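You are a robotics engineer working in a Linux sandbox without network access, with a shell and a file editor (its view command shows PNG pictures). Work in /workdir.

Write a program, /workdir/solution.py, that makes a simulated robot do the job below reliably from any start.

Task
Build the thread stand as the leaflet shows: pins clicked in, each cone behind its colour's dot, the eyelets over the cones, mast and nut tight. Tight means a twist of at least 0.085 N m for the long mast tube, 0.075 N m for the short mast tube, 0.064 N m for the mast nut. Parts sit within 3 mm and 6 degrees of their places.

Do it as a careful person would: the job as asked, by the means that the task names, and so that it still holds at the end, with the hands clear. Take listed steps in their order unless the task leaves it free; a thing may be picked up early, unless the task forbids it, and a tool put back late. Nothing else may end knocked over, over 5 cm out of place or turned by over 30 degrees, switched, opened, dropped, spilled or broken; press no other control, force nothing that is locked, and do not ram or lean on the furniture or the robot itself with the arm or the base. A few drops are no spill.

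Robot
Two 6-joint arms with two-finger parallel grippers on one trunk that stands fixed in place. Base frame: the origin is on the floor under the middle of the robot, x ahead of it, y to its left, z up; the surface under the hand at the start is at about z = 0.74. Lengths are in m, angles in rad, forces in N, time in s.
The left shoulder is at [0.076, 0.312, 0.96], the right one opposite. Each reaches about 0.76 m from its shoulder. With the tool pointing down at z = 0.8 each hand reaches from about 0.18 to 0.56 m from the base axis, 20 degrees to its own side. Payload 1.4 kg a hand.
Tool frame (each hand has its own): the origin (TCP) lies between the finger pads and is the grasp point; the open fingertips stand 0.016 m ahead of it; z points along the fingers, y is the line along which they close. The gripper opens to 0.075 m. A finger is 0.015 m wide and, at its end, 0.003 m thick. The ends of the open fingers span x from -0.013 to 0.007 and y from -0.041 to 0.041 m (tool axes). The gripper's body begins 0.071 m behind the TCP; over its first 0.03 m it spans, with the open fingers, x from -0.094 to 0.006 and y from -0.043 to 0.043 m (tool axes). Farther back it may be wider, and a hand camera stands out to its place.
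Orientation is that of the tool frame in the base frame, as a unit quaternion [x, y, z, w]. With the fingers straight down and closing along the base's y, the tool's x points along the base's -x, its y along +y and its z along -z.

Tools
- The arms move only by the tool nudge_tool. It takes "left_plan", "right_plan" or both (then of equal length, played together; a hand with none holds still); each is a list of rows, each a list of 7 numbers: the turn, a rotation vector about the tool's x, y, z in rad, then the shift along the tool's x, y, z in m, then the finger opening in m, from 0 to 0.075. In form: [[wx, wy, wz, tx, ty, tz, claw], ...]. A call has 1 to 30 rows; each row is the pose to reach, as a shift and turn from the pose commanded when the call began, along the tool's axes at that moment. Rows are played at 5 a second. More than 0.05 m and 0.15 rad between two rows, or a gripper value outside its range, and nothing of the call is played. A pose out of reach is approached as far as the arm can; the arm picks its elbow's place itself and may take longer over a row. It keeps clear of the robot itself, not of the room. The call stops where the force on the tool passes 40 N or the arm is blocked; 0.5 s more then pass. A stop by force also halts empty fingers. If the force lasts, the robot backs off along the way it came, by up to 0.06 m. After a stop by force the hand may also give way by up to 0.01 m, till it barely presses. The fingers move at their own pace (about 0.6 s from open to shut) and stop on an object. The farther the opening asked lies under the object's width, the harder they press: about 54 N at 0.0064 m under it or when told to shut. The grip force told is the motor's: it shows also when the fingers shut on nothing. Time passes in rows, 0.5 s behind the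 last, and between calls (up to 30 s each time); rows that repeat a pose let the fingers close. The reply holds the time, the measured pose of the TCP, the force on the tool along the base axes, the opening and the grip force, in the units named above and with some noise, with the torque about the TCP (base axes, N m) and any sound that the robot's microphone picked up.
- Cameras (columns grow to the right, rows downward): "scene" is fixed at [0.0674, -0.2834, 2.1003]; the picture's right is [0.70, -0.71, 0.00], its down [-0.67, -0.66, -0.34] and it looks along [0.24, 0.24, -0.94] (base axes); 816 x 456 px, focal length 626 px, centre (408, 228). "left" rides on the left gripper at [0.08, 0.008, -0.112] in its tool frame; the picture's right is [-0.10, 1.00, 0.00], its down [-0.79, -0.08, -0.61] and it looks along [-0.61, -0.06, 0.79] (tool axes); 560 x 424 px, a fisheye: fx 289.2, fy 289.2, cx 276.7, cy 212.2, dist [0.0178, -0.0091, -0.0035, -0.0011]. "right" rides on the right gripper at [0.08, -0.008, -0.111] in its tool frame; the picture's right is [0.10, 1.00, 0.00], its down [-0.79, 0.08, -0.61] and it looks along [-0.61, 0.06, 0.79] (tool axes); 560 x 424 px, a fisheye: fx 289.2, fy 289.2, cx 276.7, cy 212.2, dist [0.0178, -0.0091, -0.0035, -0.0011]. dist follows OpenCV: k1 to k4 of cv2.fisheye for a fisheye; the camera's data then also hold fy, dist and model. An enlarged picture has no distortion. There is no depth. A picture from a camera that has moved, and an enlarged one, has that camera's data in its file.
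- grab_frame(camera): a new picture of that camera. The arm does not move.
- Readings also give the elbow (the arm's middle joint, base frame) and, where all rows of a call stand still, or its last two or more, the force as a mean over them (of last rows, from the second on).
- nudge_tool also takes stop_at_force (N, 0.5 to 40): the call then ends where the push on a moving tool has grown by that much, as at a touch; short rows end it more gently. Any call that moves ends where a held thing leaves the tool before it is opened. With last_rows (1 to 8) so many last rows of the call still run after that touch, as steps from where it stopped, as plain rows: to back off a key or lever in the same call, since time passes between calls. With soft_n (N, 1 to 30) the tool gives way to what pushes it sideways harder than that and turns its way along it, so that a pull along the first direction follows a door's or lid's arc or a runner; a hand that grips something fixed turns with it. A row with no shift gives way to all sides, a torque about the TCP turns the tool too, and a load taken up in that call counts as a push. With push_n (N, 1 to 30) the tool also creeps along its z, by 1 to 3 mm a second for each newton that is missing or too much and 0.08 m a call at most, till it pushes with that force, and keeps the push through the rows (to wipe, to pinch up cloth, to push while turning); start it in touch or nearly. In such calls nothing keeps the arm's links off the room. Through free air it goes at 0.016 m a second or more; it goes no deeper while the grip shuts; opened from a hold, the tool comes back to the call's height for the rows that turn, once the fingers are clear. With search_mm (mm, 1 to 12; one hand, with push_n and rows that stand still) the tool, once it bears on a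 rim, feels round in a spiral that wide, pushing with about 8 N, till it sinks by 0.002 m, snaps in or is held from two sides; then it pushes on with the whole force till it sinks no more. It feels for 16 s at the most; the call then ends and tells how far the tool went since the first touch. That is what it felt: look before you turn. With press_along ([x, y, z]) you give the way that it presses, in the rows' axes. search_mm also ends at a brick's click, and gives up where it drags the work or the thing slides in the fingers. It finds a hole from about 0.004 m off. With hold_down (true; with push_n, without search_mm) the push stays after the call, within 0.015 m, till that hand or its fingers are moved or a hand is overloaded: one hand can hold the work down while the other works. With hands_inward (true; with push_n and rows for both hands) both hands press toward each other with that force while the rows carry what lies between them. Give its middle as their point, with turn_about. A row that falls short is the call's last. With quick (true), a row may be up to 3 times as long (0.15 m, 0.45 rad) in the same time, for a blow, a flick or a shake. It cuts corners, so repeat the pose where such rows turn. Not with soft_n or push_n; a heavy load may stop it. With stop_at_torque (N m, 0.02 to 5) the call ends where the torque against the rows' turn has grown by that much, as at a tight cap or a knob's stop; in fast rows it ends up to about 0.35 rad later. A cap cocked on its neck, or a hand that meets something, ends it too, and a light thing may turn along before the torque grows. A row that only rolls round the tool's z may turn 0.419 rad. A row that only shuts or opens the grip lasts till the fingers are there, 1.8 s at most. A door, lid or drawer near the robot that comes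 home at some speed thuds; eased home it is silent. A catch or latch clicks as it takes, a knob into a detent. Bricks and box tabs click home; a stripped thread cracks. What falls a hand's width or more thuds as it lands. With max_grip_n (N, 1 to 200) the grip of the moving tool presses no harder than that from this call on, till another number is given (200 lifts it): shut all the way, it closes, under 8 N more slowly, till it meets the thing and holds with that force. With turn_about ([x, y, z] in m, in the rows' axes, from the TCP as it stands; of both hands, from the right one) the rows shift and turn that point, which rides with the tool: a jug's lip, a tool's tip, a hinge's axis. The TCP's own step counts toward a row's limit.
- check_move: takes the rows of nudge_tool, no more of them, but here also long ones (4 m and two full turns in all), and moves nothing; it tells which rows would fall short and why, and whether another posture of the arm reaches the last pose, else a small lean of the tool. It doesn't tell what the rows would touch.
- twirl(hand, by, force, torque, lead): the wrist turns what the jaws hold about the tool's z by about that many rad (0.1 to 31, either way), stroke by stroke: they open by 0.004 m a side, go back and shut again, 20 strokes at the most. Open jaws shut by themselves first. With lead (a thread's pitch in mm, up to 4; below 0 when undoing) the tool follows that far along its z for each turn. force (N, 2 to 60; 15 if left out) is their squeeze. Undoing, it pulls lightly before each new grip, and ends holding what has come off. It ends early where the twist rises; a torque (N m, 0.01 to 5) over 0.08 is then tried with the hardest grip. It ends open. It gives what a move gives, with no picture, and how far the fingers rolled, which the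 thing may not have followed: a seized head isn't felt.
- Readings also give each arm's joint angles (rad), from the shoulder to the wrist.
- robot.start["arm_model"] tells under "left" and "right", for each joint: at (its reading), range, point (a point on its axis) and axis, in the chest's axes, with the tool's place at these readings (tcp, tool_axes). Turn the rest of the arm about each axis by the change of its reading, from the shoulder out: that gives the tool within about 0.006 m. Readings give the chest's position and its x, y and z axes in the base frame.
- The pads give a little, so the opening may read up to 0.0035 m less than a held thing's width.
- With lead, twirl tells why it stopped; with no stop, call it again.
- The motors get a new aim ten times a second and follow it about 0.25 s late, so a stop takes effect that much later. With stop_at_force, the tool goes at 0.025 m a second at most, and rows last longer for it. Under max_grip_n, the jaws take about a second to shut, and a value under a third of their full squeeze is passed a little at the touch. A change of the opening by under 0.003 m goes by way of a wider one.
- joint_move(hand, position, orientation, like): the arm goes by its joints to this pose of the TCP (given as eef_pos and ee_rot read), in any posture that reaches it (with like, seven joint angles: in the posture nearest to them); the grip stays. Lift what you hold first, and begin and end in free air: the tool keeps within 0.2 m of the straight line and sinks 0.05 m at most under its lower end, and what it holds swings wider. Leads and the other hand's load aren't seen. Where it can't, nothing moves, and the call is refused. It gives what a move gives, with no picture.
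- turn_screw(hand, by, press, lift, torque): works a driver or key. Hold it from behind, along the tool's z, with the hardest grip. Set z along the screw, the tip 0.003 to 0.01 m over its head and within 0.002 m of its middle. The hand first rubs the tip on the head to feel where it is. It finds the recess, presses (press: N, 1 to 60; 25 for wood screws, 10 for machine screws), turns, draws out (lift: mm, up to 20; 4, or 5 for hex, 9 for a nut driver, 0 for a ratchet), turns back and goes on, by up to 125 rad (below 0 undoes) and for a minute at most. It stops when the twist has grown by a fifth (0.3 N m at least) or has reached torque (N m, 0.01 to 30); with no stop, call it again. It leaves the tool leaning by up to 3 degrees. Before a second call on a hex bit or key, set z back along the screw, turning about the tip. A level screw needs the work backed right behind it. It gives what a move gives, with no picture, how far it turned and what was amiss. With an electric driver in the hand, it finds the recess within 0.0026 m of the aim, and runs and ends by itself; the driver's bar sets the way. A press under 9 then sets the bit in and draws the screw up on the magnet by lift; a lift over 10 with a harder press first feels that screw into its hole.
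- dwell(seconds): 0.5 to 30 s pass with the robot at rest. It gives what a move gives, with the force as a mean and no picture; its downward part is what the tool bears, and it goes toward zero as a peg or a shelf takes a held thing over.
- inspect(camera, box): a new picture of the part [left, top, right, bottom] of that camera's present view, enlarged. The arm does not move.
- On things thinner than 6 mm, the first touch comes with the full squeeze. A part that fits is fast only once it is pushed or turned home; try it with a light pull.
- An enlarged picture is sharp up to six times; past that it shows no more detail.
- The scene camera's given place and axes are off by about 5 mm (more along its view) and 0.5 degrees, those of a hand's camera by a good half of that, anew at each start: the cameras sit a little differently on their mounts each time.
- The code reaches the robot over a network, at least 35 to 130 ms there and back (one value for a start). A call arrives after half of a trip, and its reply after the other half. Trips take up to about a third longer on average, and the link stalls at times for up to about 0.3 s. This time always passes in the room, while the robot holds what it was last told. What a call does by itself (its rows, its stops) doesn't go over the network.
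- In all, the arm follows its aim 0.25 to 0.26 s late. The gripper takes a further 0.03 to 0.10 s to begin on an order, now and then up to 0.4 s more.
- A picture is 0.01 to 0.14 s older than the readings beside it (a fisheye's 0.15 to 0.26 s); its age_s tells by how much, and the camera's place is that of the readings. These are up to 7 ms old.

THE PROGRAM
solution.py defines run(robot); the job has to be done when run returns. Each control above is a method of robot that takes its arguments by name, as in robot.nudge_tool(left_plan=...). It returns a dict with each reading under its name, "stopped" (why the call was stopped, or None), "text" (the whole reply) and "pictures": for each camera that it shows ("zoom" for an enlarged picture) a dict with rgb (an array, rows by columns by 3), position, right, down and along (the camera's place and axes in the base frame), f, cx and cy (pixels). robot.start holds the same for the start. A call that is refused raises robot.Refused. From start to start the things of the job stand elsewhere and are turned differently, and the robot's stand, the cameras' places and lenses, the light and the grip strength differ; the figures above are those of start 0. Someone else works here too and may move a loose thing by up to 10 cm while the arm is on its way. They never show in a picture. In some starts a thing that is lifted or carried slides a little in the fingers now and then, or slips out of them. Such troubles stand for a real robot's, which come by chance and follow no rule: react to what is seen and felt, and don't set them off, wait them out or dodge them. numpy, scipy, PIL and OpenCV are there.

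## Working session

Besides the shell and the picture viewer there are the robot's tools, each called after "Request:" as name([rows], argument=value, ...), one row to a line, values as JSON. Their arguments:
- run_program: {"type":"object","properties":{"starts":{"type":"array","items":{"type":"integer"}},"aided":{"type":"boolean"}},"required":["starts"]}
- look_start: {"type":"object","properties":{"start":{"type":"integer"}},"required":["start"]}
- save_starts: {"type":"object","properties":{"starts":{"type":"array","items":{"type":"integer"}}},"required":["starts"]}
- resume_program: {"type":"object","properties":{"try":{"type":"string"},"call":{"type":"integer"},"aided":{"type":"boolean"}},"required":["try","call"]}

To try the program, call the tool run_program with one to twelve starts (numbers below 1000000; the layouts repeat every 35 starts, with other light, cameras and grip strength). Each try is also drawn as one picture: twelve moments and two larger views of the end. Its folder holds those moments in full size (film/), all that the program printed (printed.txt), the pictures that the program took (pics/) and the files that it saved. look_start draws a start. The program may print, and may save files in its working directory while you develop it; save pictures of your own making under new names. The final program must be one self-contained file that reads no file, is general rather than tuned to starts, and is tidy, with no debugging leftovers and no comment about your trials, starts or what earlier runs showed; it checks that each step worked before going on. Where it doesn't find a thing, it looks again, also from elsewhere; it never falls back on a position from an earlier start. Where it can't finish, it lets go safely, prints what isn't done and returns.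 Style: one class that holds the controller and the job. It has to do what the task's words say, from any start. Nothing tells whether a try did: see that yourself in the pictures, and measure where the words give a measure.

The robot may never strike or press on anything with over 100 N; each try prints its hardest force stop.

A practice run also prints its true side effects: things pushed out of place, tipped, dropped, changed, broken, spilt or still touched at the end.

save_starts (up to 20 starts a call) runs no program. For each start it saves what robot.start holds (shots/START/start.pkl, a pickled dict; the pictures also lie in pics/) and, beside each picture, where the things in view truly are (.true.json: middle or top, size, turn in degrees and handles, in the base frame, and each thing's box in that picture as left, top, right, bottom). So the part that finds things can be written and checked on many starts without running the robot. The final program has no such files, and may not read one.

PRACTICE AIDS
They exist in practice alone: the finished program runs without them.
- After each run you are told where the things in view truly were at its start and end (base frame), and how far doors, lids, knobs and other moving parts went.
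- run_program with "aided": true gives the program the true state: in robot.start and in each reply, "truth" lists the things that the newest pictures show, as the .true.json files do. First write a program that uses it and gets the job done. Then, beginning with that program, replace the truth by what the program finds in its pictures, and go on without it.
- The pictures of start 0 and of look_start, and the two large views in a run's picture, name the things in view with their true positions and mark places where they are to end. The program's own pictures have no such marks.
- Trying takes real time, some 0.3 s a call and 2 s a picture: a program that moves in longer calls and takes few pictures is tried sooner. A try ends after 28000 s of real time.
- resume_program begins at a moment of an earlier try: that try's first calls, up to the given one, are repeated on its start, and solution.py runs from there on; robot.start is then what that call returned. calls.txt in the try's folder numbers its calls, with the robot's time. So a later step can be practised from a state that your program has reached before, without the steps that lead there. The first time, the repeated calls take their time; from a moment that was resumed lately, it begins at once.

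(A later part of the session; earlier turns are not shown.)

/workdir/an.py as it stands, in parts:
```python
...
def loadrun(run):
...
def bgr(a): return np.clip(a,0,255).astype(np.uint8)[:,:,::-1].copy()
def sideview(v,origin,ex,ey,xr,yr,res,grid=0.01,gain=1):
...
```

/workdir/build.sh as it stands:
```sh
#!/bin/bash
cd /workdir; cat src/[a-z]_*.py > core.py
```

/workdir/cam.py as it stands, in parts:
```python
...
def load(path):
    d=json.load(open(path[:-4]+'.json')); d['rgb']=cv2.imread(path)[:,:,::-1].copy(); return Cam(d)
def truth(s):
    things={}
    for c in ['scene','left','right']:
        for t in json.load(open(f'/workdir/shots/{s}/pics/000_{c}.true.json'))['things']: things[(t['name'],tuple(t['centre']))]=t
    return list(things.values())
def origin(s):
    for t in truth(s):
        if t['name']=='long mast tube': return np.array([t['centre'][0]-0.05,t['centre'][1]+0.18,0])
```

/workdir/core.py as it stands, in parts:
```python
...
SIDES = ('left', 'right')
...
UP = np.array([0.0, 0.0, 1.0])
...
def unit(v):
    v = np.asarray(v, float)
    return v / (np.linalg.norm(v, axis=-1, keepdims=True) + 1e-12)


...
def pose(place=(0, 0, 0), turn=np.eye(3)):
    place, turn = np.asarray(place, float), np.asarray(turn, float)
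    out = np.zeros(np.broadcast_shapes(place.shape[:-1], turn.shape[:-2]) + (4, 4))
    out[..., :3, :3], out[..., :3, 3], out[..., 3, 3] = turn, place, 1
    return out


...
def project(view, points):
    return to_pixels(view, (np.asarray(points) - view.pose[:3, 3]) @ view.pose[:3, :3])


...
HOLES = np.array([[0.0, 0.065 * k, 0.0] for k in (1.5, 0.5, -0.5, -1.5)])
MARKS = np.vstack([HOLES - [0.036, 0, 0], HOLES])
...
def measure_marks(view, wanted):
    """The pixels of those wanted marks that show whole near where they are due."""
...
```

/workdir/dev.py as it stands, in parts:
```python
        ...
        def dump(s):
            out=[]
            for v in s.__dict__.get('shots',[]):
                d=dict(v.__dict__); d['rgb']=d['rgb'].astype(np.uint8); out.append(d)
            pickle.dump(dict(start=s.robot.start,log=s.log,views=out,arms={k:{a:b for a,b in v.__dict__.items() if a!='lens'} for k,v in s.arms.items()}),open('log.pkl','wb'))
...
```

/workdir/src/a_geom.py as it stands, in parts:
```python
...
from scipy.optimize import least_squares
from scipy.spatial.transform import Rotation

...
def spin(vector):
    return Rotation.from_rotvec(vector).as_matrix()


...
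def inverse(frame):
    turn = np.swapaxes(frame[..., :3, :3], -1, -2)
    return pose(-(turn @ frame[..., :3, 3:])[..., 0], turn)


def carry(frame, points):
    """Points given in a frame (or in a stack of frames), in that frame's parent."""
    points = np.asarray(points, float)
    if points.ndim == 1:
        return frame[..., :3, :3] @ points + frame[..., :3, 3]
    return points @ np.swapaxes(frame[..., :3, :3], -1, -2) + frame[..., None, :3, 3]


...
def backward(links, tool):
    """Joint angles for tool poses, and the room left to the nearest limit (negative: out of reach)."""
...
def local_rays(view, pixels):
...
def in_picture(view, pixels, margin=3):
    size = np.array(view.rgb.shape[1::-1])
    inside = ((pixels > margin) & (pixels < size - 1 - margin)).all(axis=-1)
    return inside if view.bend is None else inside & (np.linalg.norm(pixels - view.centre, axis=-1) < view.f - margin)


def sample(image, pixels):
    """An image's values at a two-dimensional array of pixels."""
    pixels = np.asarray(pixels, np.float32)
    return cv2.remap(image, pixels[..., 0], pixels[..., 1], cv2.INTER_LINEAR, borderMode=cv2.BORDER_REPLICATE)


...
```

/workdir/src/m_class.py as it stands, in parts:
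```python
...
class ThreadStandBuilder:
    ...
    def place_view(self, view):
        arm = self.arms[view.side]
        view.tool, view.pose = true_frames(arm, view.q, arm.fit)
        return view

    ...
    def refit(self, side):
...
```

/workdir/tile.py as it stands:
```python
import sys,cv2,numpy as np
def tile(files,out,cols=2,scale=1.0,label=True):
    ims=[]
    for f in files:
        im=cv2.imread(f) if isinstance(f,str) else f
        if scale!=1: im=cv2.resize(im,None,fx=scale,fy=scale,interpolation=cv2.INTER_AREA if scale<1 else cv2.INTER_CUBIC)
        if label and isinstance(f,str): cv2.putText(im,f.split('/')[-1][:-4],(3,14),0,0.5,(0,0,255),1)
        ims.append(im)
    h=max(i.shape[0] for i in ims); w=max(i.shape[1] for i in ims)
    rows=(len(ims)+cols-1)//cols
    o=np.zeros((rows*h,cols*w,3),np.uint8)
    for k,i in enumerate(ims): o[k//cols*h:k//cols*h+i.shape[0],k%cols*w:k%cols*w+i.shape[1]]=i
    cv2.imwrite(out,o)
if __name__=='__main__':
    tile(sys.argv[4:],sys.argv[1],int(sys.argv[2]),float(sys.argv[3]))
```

View /workdir/pics/a.png

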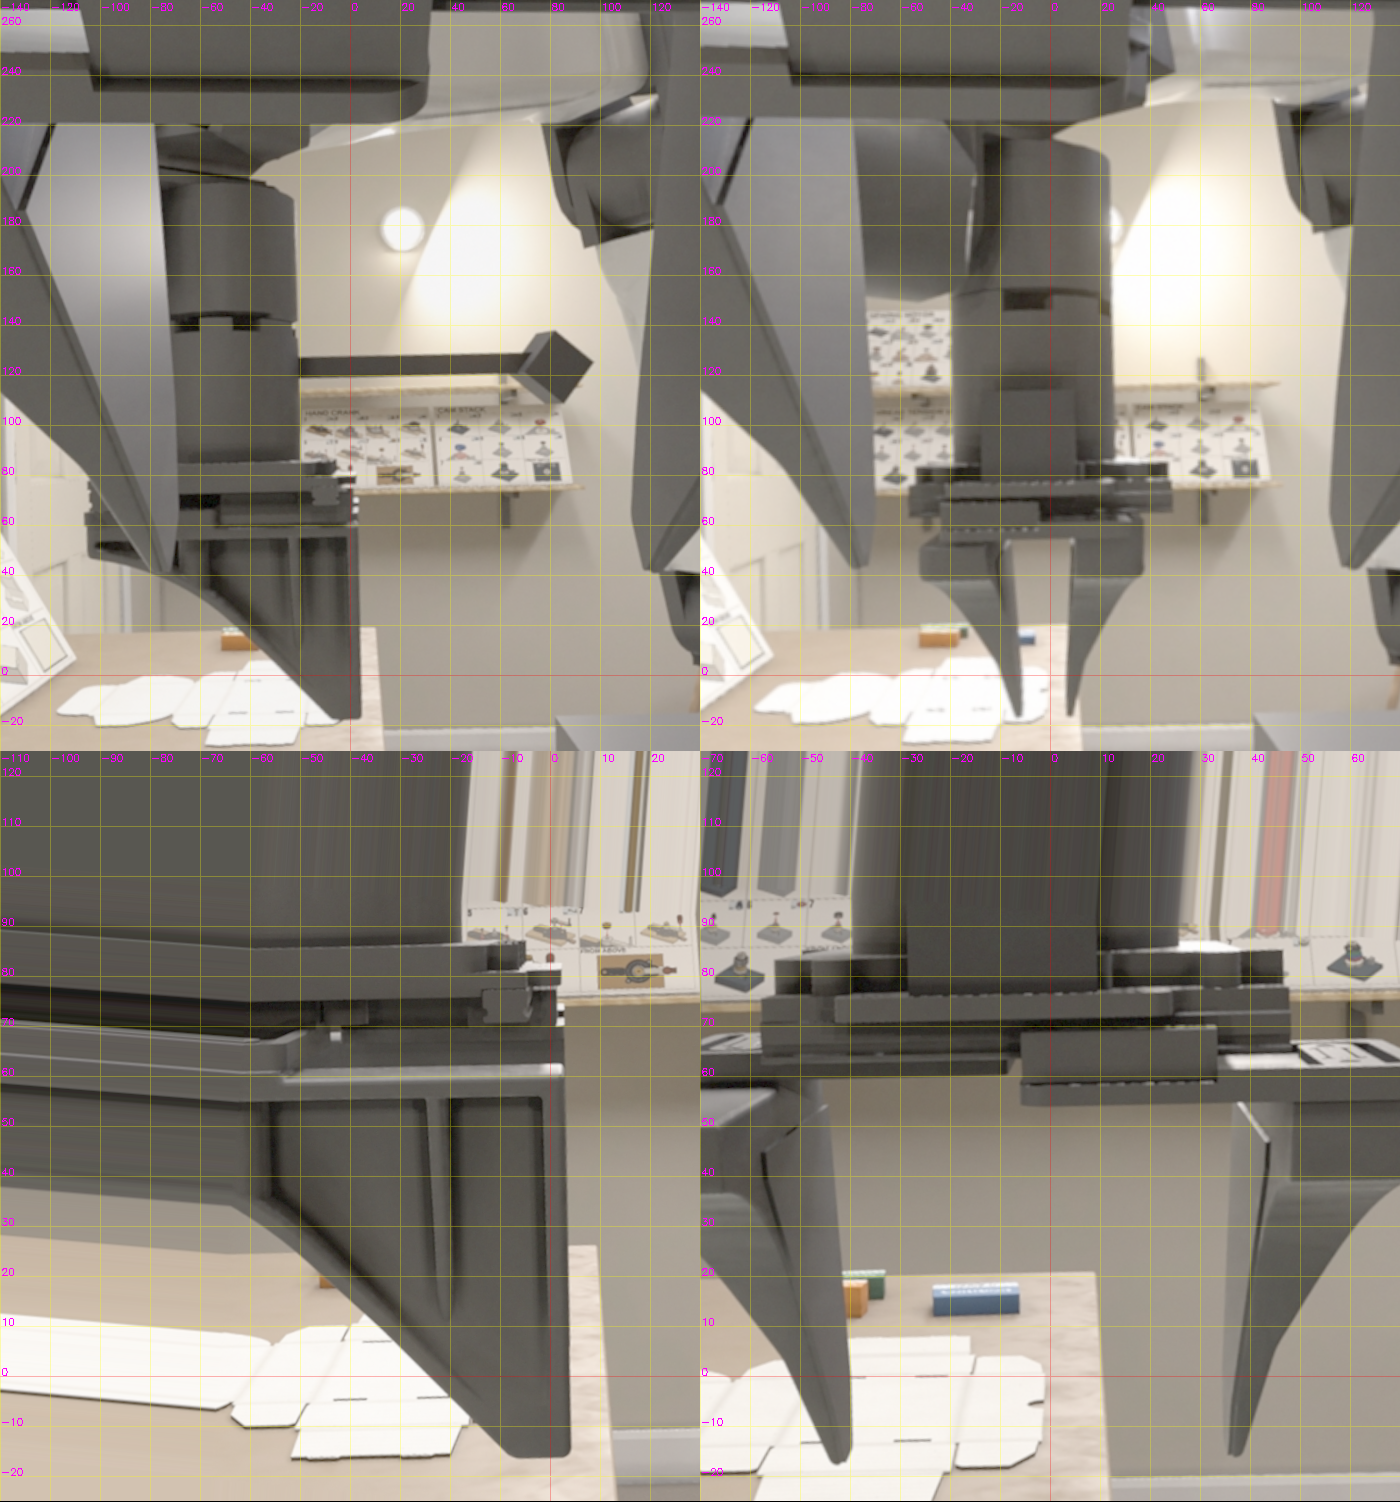

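```bash
cd /workdir; python3 - <<'E'
from an import *
ims={}
for side in SIDES:
    A=[]
    for s in range(35):
        st=pickle.load(open(f'shots/{s}/start.pkl','rb')); A.append(st['pictures'][side]['rgb'].mean(2))
    A=np.array(A); ims[side]=np.median(A/np.percentile(A.reshape(35,-1),80,axis=1)[:,None,None],0)
b,V,log=loadrun('007_start4')
out=[]
for side in SIDES:
    v=Record(**b.arms[side].lens.__dict__); v.pose=b.arms[side].mount
    im=cv2.resize(np.dstack([np.clip(ims[side],0,1)**0.6*255]*3).astype(np.uint8)[160:300,150:410],None,fx=3,fy=3,interpolation=cv2.INTER_CUBIC)
    for sg in (1,-1):
        for P,c in [([(-6,0,16),(-18,0,5),(-38,0,-14),(-58,0,-32)],(0,0,255)),([(6,3,16),(6,8,-5),(6,15,-20),(6,30,-38)],(0,255,0)),([(6,0,16),(6,0,0),(6,0,-20)],(255,0,0))]:
            P=np.array(P)/1000.; P[:,1]=sg*(P[:,1]+0.0375)
            for u in (project(v,P)-[150,160]+0.5)*3-0.5: cv2.circle(im,tuple(np.round(u).astype(int)),2,c,-1)
    out.append(im)
out+= [bgr(255*(V[i].rgb/255)**0.6)[100:520] for i in (29,41)]
tile(out,'pics/a.png',2)
E
```

```text
(no output)
```

View /workdir/pics/a.png

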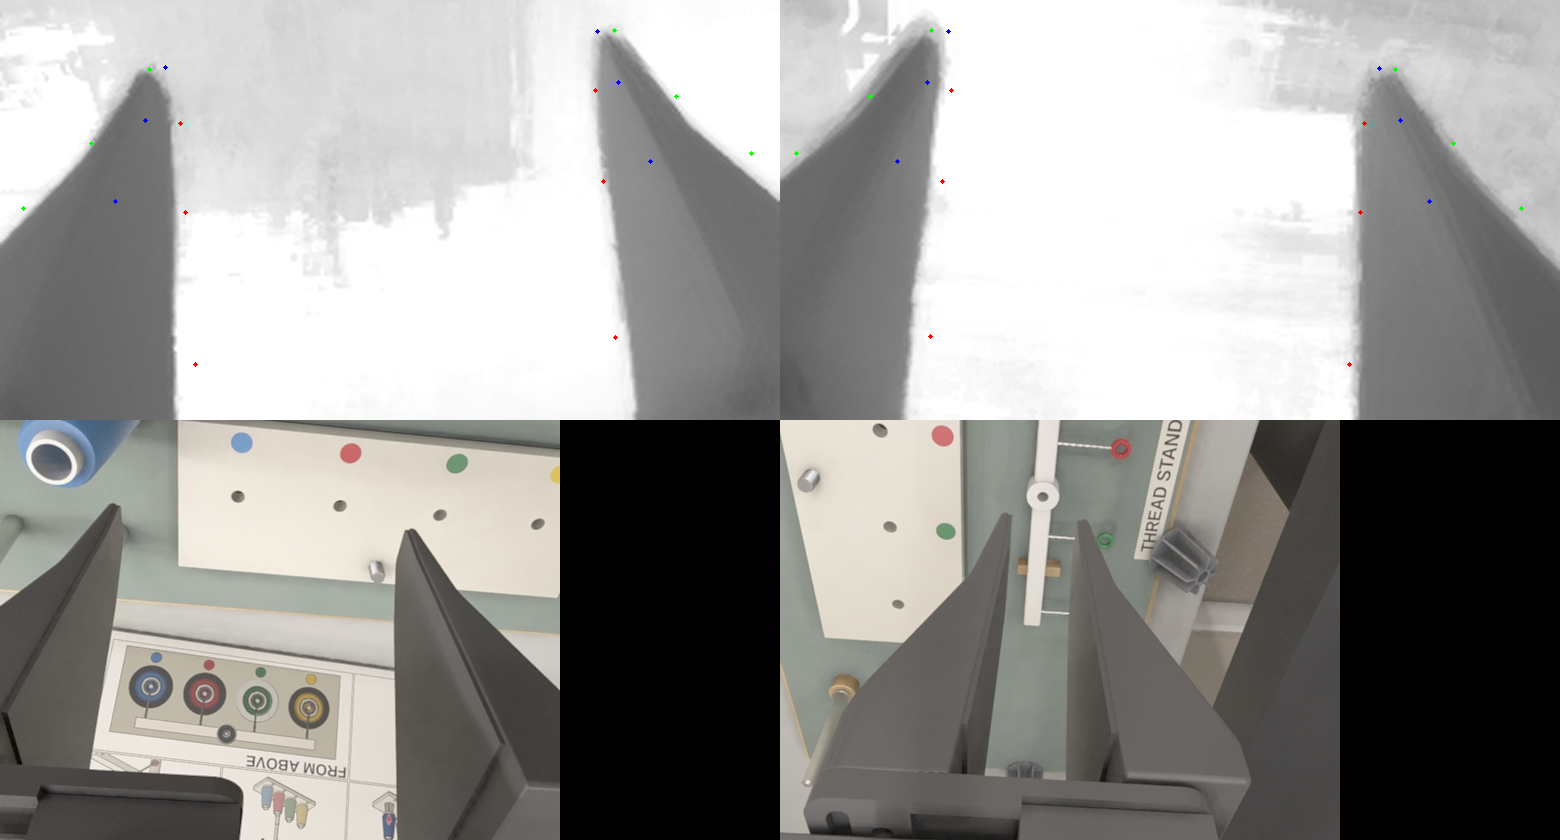

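```bash
cd /workdir; python3 - <<'E'
from an import *
b,V,log=loadrun('007_start4')
for s in SIDES: b.refit(s); b.refit(s)
def side(i,xy,xr,zr,res,grid=0.005):
    v=b.place_view(V[i]); o=np.array([*xy,0]); d=unit((o-v.pose[:3,3])*[1,1,0]); ex=np.cross(d,UP)
    return sideview(v,o,ex,UP,xr,zr,res,grid,1.2)
ims=[side(8,(0.005,0.18),(-0.015,0.015),(-0.025,0.095),0.00015),side(24,(0.045,-0.18),(-0.015,0.015),(-0.025,0.125),0.0001875),side(22,(0.045,-0.18),(-0.015,0.015),(0.08,0.125),0.0001),side(23,(0.045,-0.25),(-0.012,0.012),(0.05,0.1),0.0001)]
H=max(i.shape[0] for i in ims)
ims=[np.pad(i,((0,H-i.shape[0]),(0,4),(0,0))) for i in ims]
ims.append(side(21,(-0.055,-0.18),(-0.035,0.035),(-0.03,0.098),0.00016,0.01)[:H])
cv2.imwrite('pics/a.png',np.hstack([np.pad(i,((0,H-i.shape[0]),(0,0),(0,0))) for i in ims]))
E
```

```text
(no output)
```

View /workdir/pics/a.png

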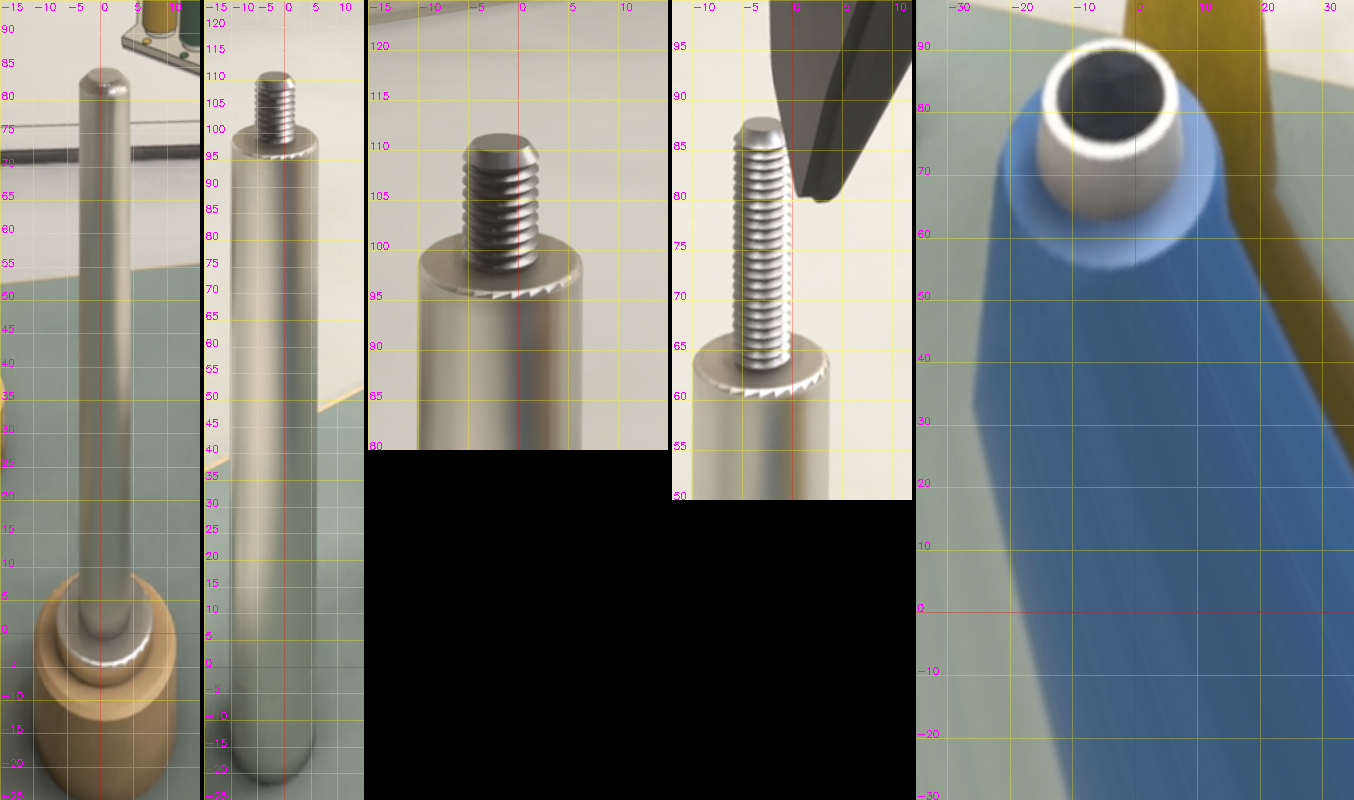

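```bash
cd /workdir; sed -i 's/^from scipy.spatial.transform import Rotation/from scipy.ndimage import gaussian_filter1d\nfrom scipy.spatial import ConvexHull\nfrom scipy.spatial.transform import Rotation/' src/a_geom.py
cat > src/c_shapes.py <<'E'


# ---------------------------------------------------------------- shapes (given in mm, kept in m)

def turned(profile, at=(0, 0)):
    """A convex piece turned about z from (height, radius) pairs: its corners, finely and coarsely."""
    def corners(count, swell):
        angles = np.arange(count) * 2 * np.pi / count
        return np.array([[at[0] + swell * r * np.cos(a), at[1] + swell * r * np.sin(a), z] for z, r in profile for a in angles])
    ends = (profile[0], profile[-1])
    fine, slope = corners(40, 1.0), (ends[1][1] - ends[0][1]) / (ends[1][0] - ends[0][0])
    bulge = max(r - ends[0][1] - slope * (z - ends[0][0]) for z, r in profile)
    profile = [(z, r + bulge) for z, r in ends]
    return fine, corners(12, 1.02)


def block(xs, ys, zs):
    return (np.array(list(itertools.product(xs, ys, zs)), float),) * 2


def faces_of(corners):
    """The planes that bound a convex piece, always fourteen of them."""
    planes = ConvexHull(np.asarray(corners, float) / 1000).equations
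    return np.resize(planes[np.unique(planes.round(4) + 0.0, axis=0, return_index=True)[1]], (14, 4))


def shape_of(*pieces, **more):
    """A shape's solid pieces, and points along its edges with the two faces that meet there."""
    edges = []
    for number, (corners, _) in enumerate(pieces):
        hull = ConvexHull(corners / 1000)
        for a, neighbours in enumerate(hull.neighbors):
            for b in neighbours[neighbours > a]:
                one, two = hull.equations[[a, b], :3]
                if one @ two < 0.9999:
                    start, end = hull.points[np.intersect1d(hull.simplices[a], hull.simplices[b])]
                    count = max(1, round(np.linalg.norm(end - start) / 0.002))
                    edges += [[*start + (end - start) * (k + 0.5) / count, *unit(end - start), *one, *two, number,
                               np.linalg.norm(end - start) / count] for k in range(count)]
    edges, corners = np.array(edges), np.vstack([piece[0] for piece in pieces]) / 1000
    return Record(points=edges[:, :3], along=edges[:, 3:6], faces=(edges[:, 6:9], edges[:, 9:12]), piece=edges[:, 12].astype(int),
                  lengths=edges[:, 13], solids=np.array([faces_of(piece[1]) for piece in pieces]), corners=corners,
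                  middle=(corners.min(axis=0) + corners.max(axis=0)) / 2, height=corners[:, 2].max(), **more)


EYELET_REACH, ARM_HALF = 0.045, 0.108
SHAPES = {
    'long tube': shape_of(turned([(0, 8.4), (115, 8.4)]), turned([(115, 3.8), (125.7, 3.8), (127, 2.8)]), shade=0),
    'short tube': shape_of(turned([(0, 7), (80, 7)]), turned([(80, 2.8), (102.7, 2.8), (104, 2)]), shade=0),
    'pin': shape_of(turned([(0, 2.8), (1.2, 3.8), (12, 3.8)]), turned([(12, 7.5), (15.5, 7.5)]),
                    turned([(15.5, 3.9), (95.5, 3.9), (97, 2.6)]), shade=0),
    'holder': shape_of(turned([(0, 19), (2, 19), (34, 13.5)]), shade=1),
    'cone': shape_of(turned([(0, 22), (6, 22)]), turned([(6, 25), (9, 26), (87, 18.5), (90, 16.5)]),
                     turned([(90, 12), (100, 11)]), shade=0),
    'nut': shape_of(turned([(0, 10), (2, 12), (13, 12), (14, 11)]), shade=1),
    'arm': shape_of(turned([(0, 9), (14, 9)]), block((-6, 6), (-108, -6), (3, 11)), block((-6, 6), (6, 108), (3, 11)),
                    *(turned([(5.5, 6), (8.5, 6)], (-45, y)) for y in HOLES[:, 1] * 1000), shade=0),
}


def solids_at(solids, frame):
    normals = solids[..., :3] @ frame[:3, :3].T
    return np.concatenate([normals, solids[..., 3:] - normals @ frame[:3, 3:]], axis=-1)


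def finger_solids(gap):
    """The two fingers and the gripper's body, in the tool's frame."""
    tip = [(x, y, z) for z, back, thick in ((16, -7, 3), (-5, -28, 8)) for x in (6, back) for y in (0, thick)]
    root = [(x, y, z) for z, back, thick in ((-5, -28, 8), (-33, -60, 24)) for x in (6, back) for y in (0, thick)]
    pieces = [(np.array(piece) + [0, 500 * gap, 0]) * [1, sign, 1]
              for piece in (tip, root, block((-92, 6), (0, 30), (-33, -60))[0]) for sign in (1, -1)]
    return np.array([faces_of(piece) for piece in pieces + [block((-94, 6), (-48, 48), (-55, -200))[0]]])


def blocked(solids, eye, points, swell, through=1.0):
    """Which solids stand between the eye and each point (through above 1: also behind it)."""
    start = solids[..., :3] @ eye + solids[..., 3] - swell
    rate = np.einsum('skd,nd->nsk', solids[..., :3], points - eye)
    cross = -start / np.where(np.abs(rate) < 1e-9, 1e-9, rate)
    enter = np.where(rate <= -1e-9, cross, 0).max(axis=2)
    return enter < np.minimum(np.where(rate > -1e-9, cross, through).min(axis=2), through)


# ---------------------------------------------------------------- fitting outlines to pictures

def outline(shape, frame, view, screens):
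    """A shape's outline where the view shows it: points, pixels, and the outward direction there."""
    eye = carry(inverse(frame), view.pose[:3, 3])
    sight = eye - shape.points
    keep = np.flatnonzero(((sight * shape.faces[0]).sum(axis=1) > 0) != ((sight * shape.faces[1]).sum(axis=1) > 0))
    own = blocked(shape.solids, eye, shape.points[keep], 0.0003, 3.0)
    own[np.arange(len(keep)), shape.piece[keep]] = False
    keep = keep[~own.any(axis=1)]
    points = carry(frame, shape.points[keep])
    pixels = project(view, points)
    along = project(view, points + 0.001 * shape.along[keep] @ frame[:3, :3].T) - pixels
    outward = project(view, points + 0.001 * (shape.faces[0] + shape.faces[1])[keep] @ frame[:3, :3].T) - pixels
    normals = unit(along[:, ::-1] * [1, -1])
    normals *= np.sign((normals * outward).sum(axis=1, keepdims=True))
    scale = view.f / np.linalg.norm(sight[keep], axis=1)
    weights = np.minimum(np.linalg.norm(along, axis=1) * shape.lengths[keep] * 1000 / np.maximum(3, 0.002 * scale), 1)
    shown = in_picture(view, pixels, 6) & ((points - view.pose[:3, 3]) @ view.pose[:3, 2] > 0.02)
    if len(screens) and shown.any():
        shown[shown] = ~blocked(screens, view.pose[:3, 3], points[shown], 0.0012, 0.985).any(axis=1)
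    return Record(points=points[shown], pixels=pixels[shown], normals=normals[shown], weights=weights[shown], scale=scale[shown])


def edge_strength(view, pixels, normals, reach, shade):
    """How much of an edge lies at each half pixel along the normals, from 0 to 1.
    With shade 1 only edges that grow brighter outward count."""
    offsets = np.arange(-2 * reach - 2, 2 * reach + 3) / 2
    line = pixels[:, None] + normals[:, None] * offsets[:, None]
    side = normals[:, None, ::-1] * [1, -1]
    strip = np.log(sum(sample(view.rgb, line + k * side) for k in (-1, 0, 1)) / 3 + 25)
    slope = gaussian_filter1d(strip, 1.6 if view.bend is not None else 2.4, axis=1, order=1, mode='nearest')[:, 2:-2] * 2
    size = np.sqrt((slope ** 2).mean(axis=2) + 3 * slope.var(axis=2))
    if shade:
        size *= slope.mean(axis=2) * shade > 0
    ridge = np.maximum(size - gaussian_filter1d(size, 3, axis=1, mode='nearest'), 0)
    return ridge / (0.008 + cv2.dilate(ridge, np.ones((1, 9), np.uint8))) * np.tanh(size / (0.12 if shade else 0.05)) ** 0.5


def best_shift(strength, slopes, weights, search):
    """The parameters (in units of their spreads) that lay most outline points on edges.
    slopes tells by how many pixels each of them moves each point along its normal."""
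    rows, half = np.arange(len(strength)), strength.shape[1] // 2
    offsets = (np.arange(strength.shape[1]) - half) / 2
    count, starts = slopes.shape[1], np.zeros((1, slopes.shape[1]))
    if search:
        spread = np.linalg.norm(slopes, axis=1).mean()
        wide = cv2.dilate(strength, np.ones((1, 2 * int(1 + spread / 4) + 1), np.uint8))
        tries = np.random.default_rng(0).normal(size=(3000, count)) * np.linspace(0.2, 1.3, 3000)[:, None]
        cells = np.clip(np.rint(2 * tries @ slopes.T).astype(int) + half, 0, 2 * half)
        order = np.argsort(0.5 * (tries ** 2).sum(axis=1) - wide[rows, cells] @ weights)
        for shift in tries[order[:60]]:
            if len(starts) < 7 and np.abs((starts - shift) @ slopes.T).mean(axis=1).min() > 1 + spread / 6:
                starts = np.vstack([starts, shift])
    best = None
    for shift in starts:
        for width in (3, 2, 1.5, 1, 1, 0.8, 0.8) if search else (1.5, 1, 1, 0.8, 0.8, 0.8):
            due = slopes @ shift
            pull = strength * np.exp(-0.5 * ((offsets - due[:, None]) / width) ** 2)
            mass = pull.sum(axis=1) + 1e-9
            trust = weights * mass / (mass + 0.7)
            grip = slopes.T @ (slopes * trust[:, None]) / width ** 2 + np.eye(count)
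            target = due + 1.4 * (pull @ offsets / mass - due)
            shift = np.linalg.solve(grip, slopes.T @ (trust * target) / width ** 2)
        hits = (strength * (np.abs(offsets - (slopes @ shift)[:, None]) < 0.8)).max(axis=1)
        score = hits @ weights - 0.5 * shift @ shift
        if best is None or score > best.score:
            best = Record(shift=shift, score=score, share=hits @ weights / weights.sum(), grip=grip)
    return best


def fit_shape(shape, frame, sights, moves):
    """Fits a shape's pose to views. sights holds (view, solids that may hide it); moves holds the ways
    the pose may be off, each a shift and a turn about the shape's middle of a likely size.
    Gives the pose, the share of the outline that lies on edges, and how much outline was seen."""
    moves = np.array(moves, float)
    best = Record(frame=frame, share=0.0, seen=0.0, score=0.0)
    for search in (True, False):
        middle, parts = carry(frame, shape.middle), []
        for view, screens in sights:
            line = outline(shape, frame, view, screens)
            if line.weights.sum() > 3:
                moved = line.points + 0.01 * (moves[:, None, :3] + np.cross(moves[:, None, 3:], line.points - middle))
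                line.slopes = (100 * (project(view, moved) - line.pixels) * line.normals).sum(axis=2).T
                parts.append((view, line))
        if not parts:
            return best
        slopes = np.vstack([np.c_[line.slopes, np.outer(line.scale * (0.0005 if shape.shade else 0.0002), np.eye(len(parts))[k])]
                            for k, (_, line) in enumerate(parts)])
        reach = int(np.clip(2.5 * np.linalg.norm(slopes, axis=1).max(), 6, 70)) if search else 6
        strength = np.vstack([edge_strength(view, line.pixels, line.normals, reach, shape.shade) for view, line in parts])
        weights = np.concatenate([line.weights for _, line in parts])
        best = best_shift(strength, slopes, weights, search)
        step = best.shift[:len(moves)] @ moves
        frame = pose(middle + step[:3], spin(step[3:])) @ pose(-middle) @ frame
        best.frame, best.seen = frame, weights.sum()
    return best


def slides(*sizes):
    return [[*np.eye(3)[k] * size, 0, 0, 0] for k, size in enumerate(sizes) if size]


def tilts(*sizes):
    return [[0, 0, 0, *np.eye(3)[k] * size] for k, size in enumerate(sizes) if size]
E
./build.sh; cat > e7.py <<'E'
import time; t0=time.time()
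from an import *
print('import',time.time()-t0)
from cam import origin,truth
views=pickle.load(open('views.pkl','rb'))
NAME={'long mast tube':'long tube','short mast tube':'short tube','spool pin':'pin','cone holder':'holder','overlock cone':'cone','mast nut':'nut','thread guide arm':'arm'}
def frame_of(t,O):
    n=NAME[t['name']]; c=np.array(t['centre'])-O
    if n=='arm': return pose(c+[0.021,0,-0.007])
    return pose(c-[0,0,t['size'][2]/2])
sets=pickle.load(open('sets.pkl','rb'))
out={}
for s in (4,12,20):
    O=origin(s)+[0.005,0,0.767]; W=[]
    for side in SIDES:
        st=[v for v in views if v['s']==s][0]['st']; b=ThreadStandBuilder(Record(start=st)); arm=b.arms[side]; arm.root=pose(-O)
        vs=[]
        for v in views:
            if v['s']!=s or v['hand']!=side: continue
            c=v['cam']; w=Record(rgb=c.rgb.astype(np.float32),f=c.f,centre=c.c,bend=None if c.k is None else np.r_[c.k[::-1],1],side=side,told=pose(c.p,c.R),gap=0.075)
            w.q=backward(arm.links,w.told@inverse(arm.mount))[0]; w.idx,w.uv=v['idx'],v['uv']; vs.append(w)
            arm.sightings.append(Record(q=w.q,points=MARKS[w.idx],rays=local_rays(w,w.uv)))
        b.refit(side); b.refit(side)
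        for w in vs:
            b.place_view(w); i,p=measure_marks(w,range(8))
            if len(i)<6: continue
            arm.sightings.append(Record(q=w.q,points=MARKS[i],rays=local_rays(w,p))); b.refit(side); b.place_view(w); arm.sightings.pop(); W.append(w)
    out[s]=(W,[(NAME[t['name']],frame_of(t,O),t) for t in truth(s) if t['name'] in NAME])
for s in out:
    for w in out[s][0]: w.rgb=w.rgb.astype(np.uint8)
pickle.dump(out,open('placed.pkl','wb'))
E
python3 e7.py; cat > e8.py <<'E'
from an import *
import time
D=pickle.load(open('placed.pkl','rb'))
for s,(W,parts) in D.items():
    for w in W: w.rgb=w.rgb.astype(np.float32)
    for k,(n,F,t) in enumerate(parts):
        if t['tilt']: continue
        others=np.vstack([solids_at(SHAPES[m].solids,G) for j,(m,G,_) in enumerate(parts) if j!=k])
        S=[(w,np.vstack([others,solids_at(finger_solids(0.075),w.tool)])) for w in W]
        t0=time.time(); r=fit_shape(SHAPES[n],F,S,slides(0.003,0.003,0.002))
        print(s,'%-10s'%n,F[:3,3],(r.frame[:3,3]-F[:3,3])*1000,'share %.2f seen %d t %.1f'%(r.share,r.seen,time.time()-t0))
E
python3 e8.py
```

```text
import 1.9933726787567139
4 holder     [-0.178  0.25  -0.016] [ 0.403  1.374 -3.431] share 0.55 seen 601 t 0.3
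4 holder     [ 0.003  0.298 -0.016] [ 1.143  0.883 -3.642] share 0.64 seen 538 t 0.3
4 holder     [-0.104  0.319 -0.016] [ 0.764  1.006 -2.815] share 0.65 seen 495 t 0.3
4 cone       [-0.055 -0.265 -0.016] [ 1.945 -0.094 -2.754] share 0.77 seen 839 t 0.6
4 cone       [-0.14  -0.18  -0.016] [ 1.443 -0.231 -0.049] share 0.66 seen 1288 t 0.8
4 cone       [-0.14  -0.265 -0.016] [ 1.594  0.029 -2.166] share 0.73 seen 674 t 0.4
4 cone       [-0.055 -0.18  -0.016] [ 1.114 -0.035 -1.562] share 0.67 seen 1935 t 1.0
4 arm        [-0.097  0.    -0.008] [ 0.214 -0.295 -1.276] share 0.76 seen 6813 t 3.4
4 pin        [ 0.005  0.18  -0.014] [ 1.286  0.101 -1.259] share 0.52 seen 1541 t 1.0
4 pin        [ 0.005  0.228 -0.014] [ 0.737 -0.061 -0.117] share 0.52 seen 1237 t 0.9
4 pin        [ 0.055  0.204 -0.014] [ 0.495  0.015 -0.64 ] share 0.59 seen 1292 t 1.1
4 pin        [ 0.055  0.252 -0.014] [ 0.114 -0.322 -0.301] share 0.65 seen 892 t 0.7
4 long tube  [ 0.045 -0.18  -0.017] [ 1.243  0.432 -1.972] share 0.63 seen 2155 t 1.2
4 short tube [ 0.045 -0.25  -0.016] [ 1.228  0.484 -2.35 ] share 0.75 seen 1134 t 0.7
4 nut        [ 0.062  0.292 -0.016] [ 1.181  0.377 -2.446] share 0.81 seen 251 t 0.2
12 holder     [ 0.135  0.266 -0.027] [ 0.32  -0.123 -3.089] share 0.71 seen 528 t 0.3
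12 holder     [ 0.064  0.362 -0.027] [ 0.145  0.055 -2.575] share 0.78 seen 498 t 0.3
12 holder     [-0.035  0.292 -0.016] [ 0.211 -0.186 -2.044] share 0.59 seen 739 t 0.3
12 cone       [-0.055 -0.265 -0.016] [ 1.756 -0.038 -2.32 ] share 0.78 seen 783 t 0.6
12 cone       [-0.14  -0.18  -0.016] [ 1.505 -0.211 -0.804] share 0.76 seen 1311 t 0.6
12 cone       [-0.14  -0.265 -0.016] [ 1.105  0.272 -1.59 ] share 0.76 seen 692 t 0.5
12 cone       [-0.055 -0.18  -0.016] [ 1.242 -0.159 -2.104] share 0.71 seen 1924 t 1.0
12 arm        [-0.097  0.    -0.008] [ 0.245 -0.089 -1.445] share 0.79 seen 7166 t 3.3
12 pin        [ 0.005  0.18  -0.014] [ 1.395  0.205 -1.581] share 0.54 seen 1503 t 1.0
12 pin        [ 0.005  0.228 -0.014] [ 0.764  0.    -0.551] share 0.58 seen 1237 t 0.8
12 pin        [ 0.055  0.204 -0.014] [ 0.688  0.085 -4.55 ] share 0.56 seen 1271 t 0.7
12 pin        [ 0.055  0.252 -0.014] [-0.142 -0.52  -0.087] share 0.62 seen 888 t 0.6
12 long tube  [ 0.045 -0.18  -0.017] [ 1.287  0.38  -2.178] share 0.66 seen 2293 t 1.8
12 short tube [ 0.045 -0.25  -0.016] [ 0.877  0.676 -2.167] share 0.79 seen 1128 t 0.7
12 nut        [ 0.075  0.28  -0.016] [-0.194 -0.609 -1.177] share 0.86 seen 150 t 0.2
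20 holder     [-0.21   0.118 -0.027] [ 1.16   0.314 -2.095] share 0.54 seen 661 t 0.3
20 holder     [ 0.023  0.352 -0.027] [ 0.899  0.264 -2.51 ] share 0.76 seen 574 t 0.3
20 holder     [-0.094  0.25  -0.016] [ 0.833 -0.011 -2.309] share 0.49 seen 791 t 0.4
20 holder     [ 0.131  0.252 -0.027] [ 0.68   0.141 -2.282] share 0.63 seen 658 t 0.4
20 cone       [-0.055 -0.265 -0.016] [ 1.895 -0.053 -3.126] share 0.76 seen 1586 t 0.9
20 cone       [-0.152 -0.187 -0.016] [ 1.703 -0.156 -0.911] share 0.68 seen 1720 t 1.1
20 cone       [-0.14  -0.265 -0.016] [ 2.017 -0.433 -2.482] share 0.74 seen 1081 t 0.6
20 cone       [-0.055 -0.18  -0.016] [ 1.082 -0.025 -0.755] share 0.73 seen 2373 t 1.0
20 arm        [-0.097  0.    -0.008] [ 0.488 -0.162 -2.086] share 0.79 seen 8261 t 4.2
20 pin        [ 0.005  0.18  -0.014] [ 1.356  0.044 -0.799] share 0.52 seen 1565 t 0.9
20 pin        [ 0.005  0.228 -0.014] [ 0.61   0.089 -1.394] share 0.55 seen 1382 t 0.8
20 pin        [ 0.055  0.204 -0.014] [ 0.656  0.127 -2.839] share 0.55 seen 1279 t 0.8
20 pin        [ 0.055  0.252 -0.014] [ 0.25  -0.184 -2.17 ] share 0.62 seen 1131 t 0.9
20 long tube  [ 0.045 -0.18  -0.017] [ 0.86   0.367 -1.475] share 0.74 seen 2149 t 1.3
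20 short tube [ 0.045 -0.25  -0.016] [ 0.708  0.628 -1.671] share 0.77 seen 1068 t 0.7
20 nut        [ 0.075  0.28  -0.016] [ 0.334 -0.193 -1.38 ] share 0.84 seen 298 t 0.2
```

```bash
cd /workdir; ls; wc -l src/*.py *.py
```

```text
__pycache__
an.py
build.sh
cam.py
core.py
dev.py
e1.py
e2.py
e3.py
e4.py
e5.py
e6.py
e7.py
e8.py
kin.py
marks.py
mont.py
pics
placed.pkl
runs
sets.pkl
shots
solution.py
src
start0
tab.py
tile.py
views.pkl
  205 src/a_geom.py
  110 src/b_marks.py
  188 src/c_shapes.py
  153 src/m_class.py
   25 an.py
   37 cam.py
  656 core.py
   17 dev.py
   10 e1.py
   46 e2.py
   41 e3.py
   50 e4.py
   16 e5.py
   24 e6.py
   31 e7.py
   11 e8.py
   47 kin.py
   28 marks.py
   11 mont.py
   43 solution.py
   13 tab.py
   15 tile.py
 1777 total
```

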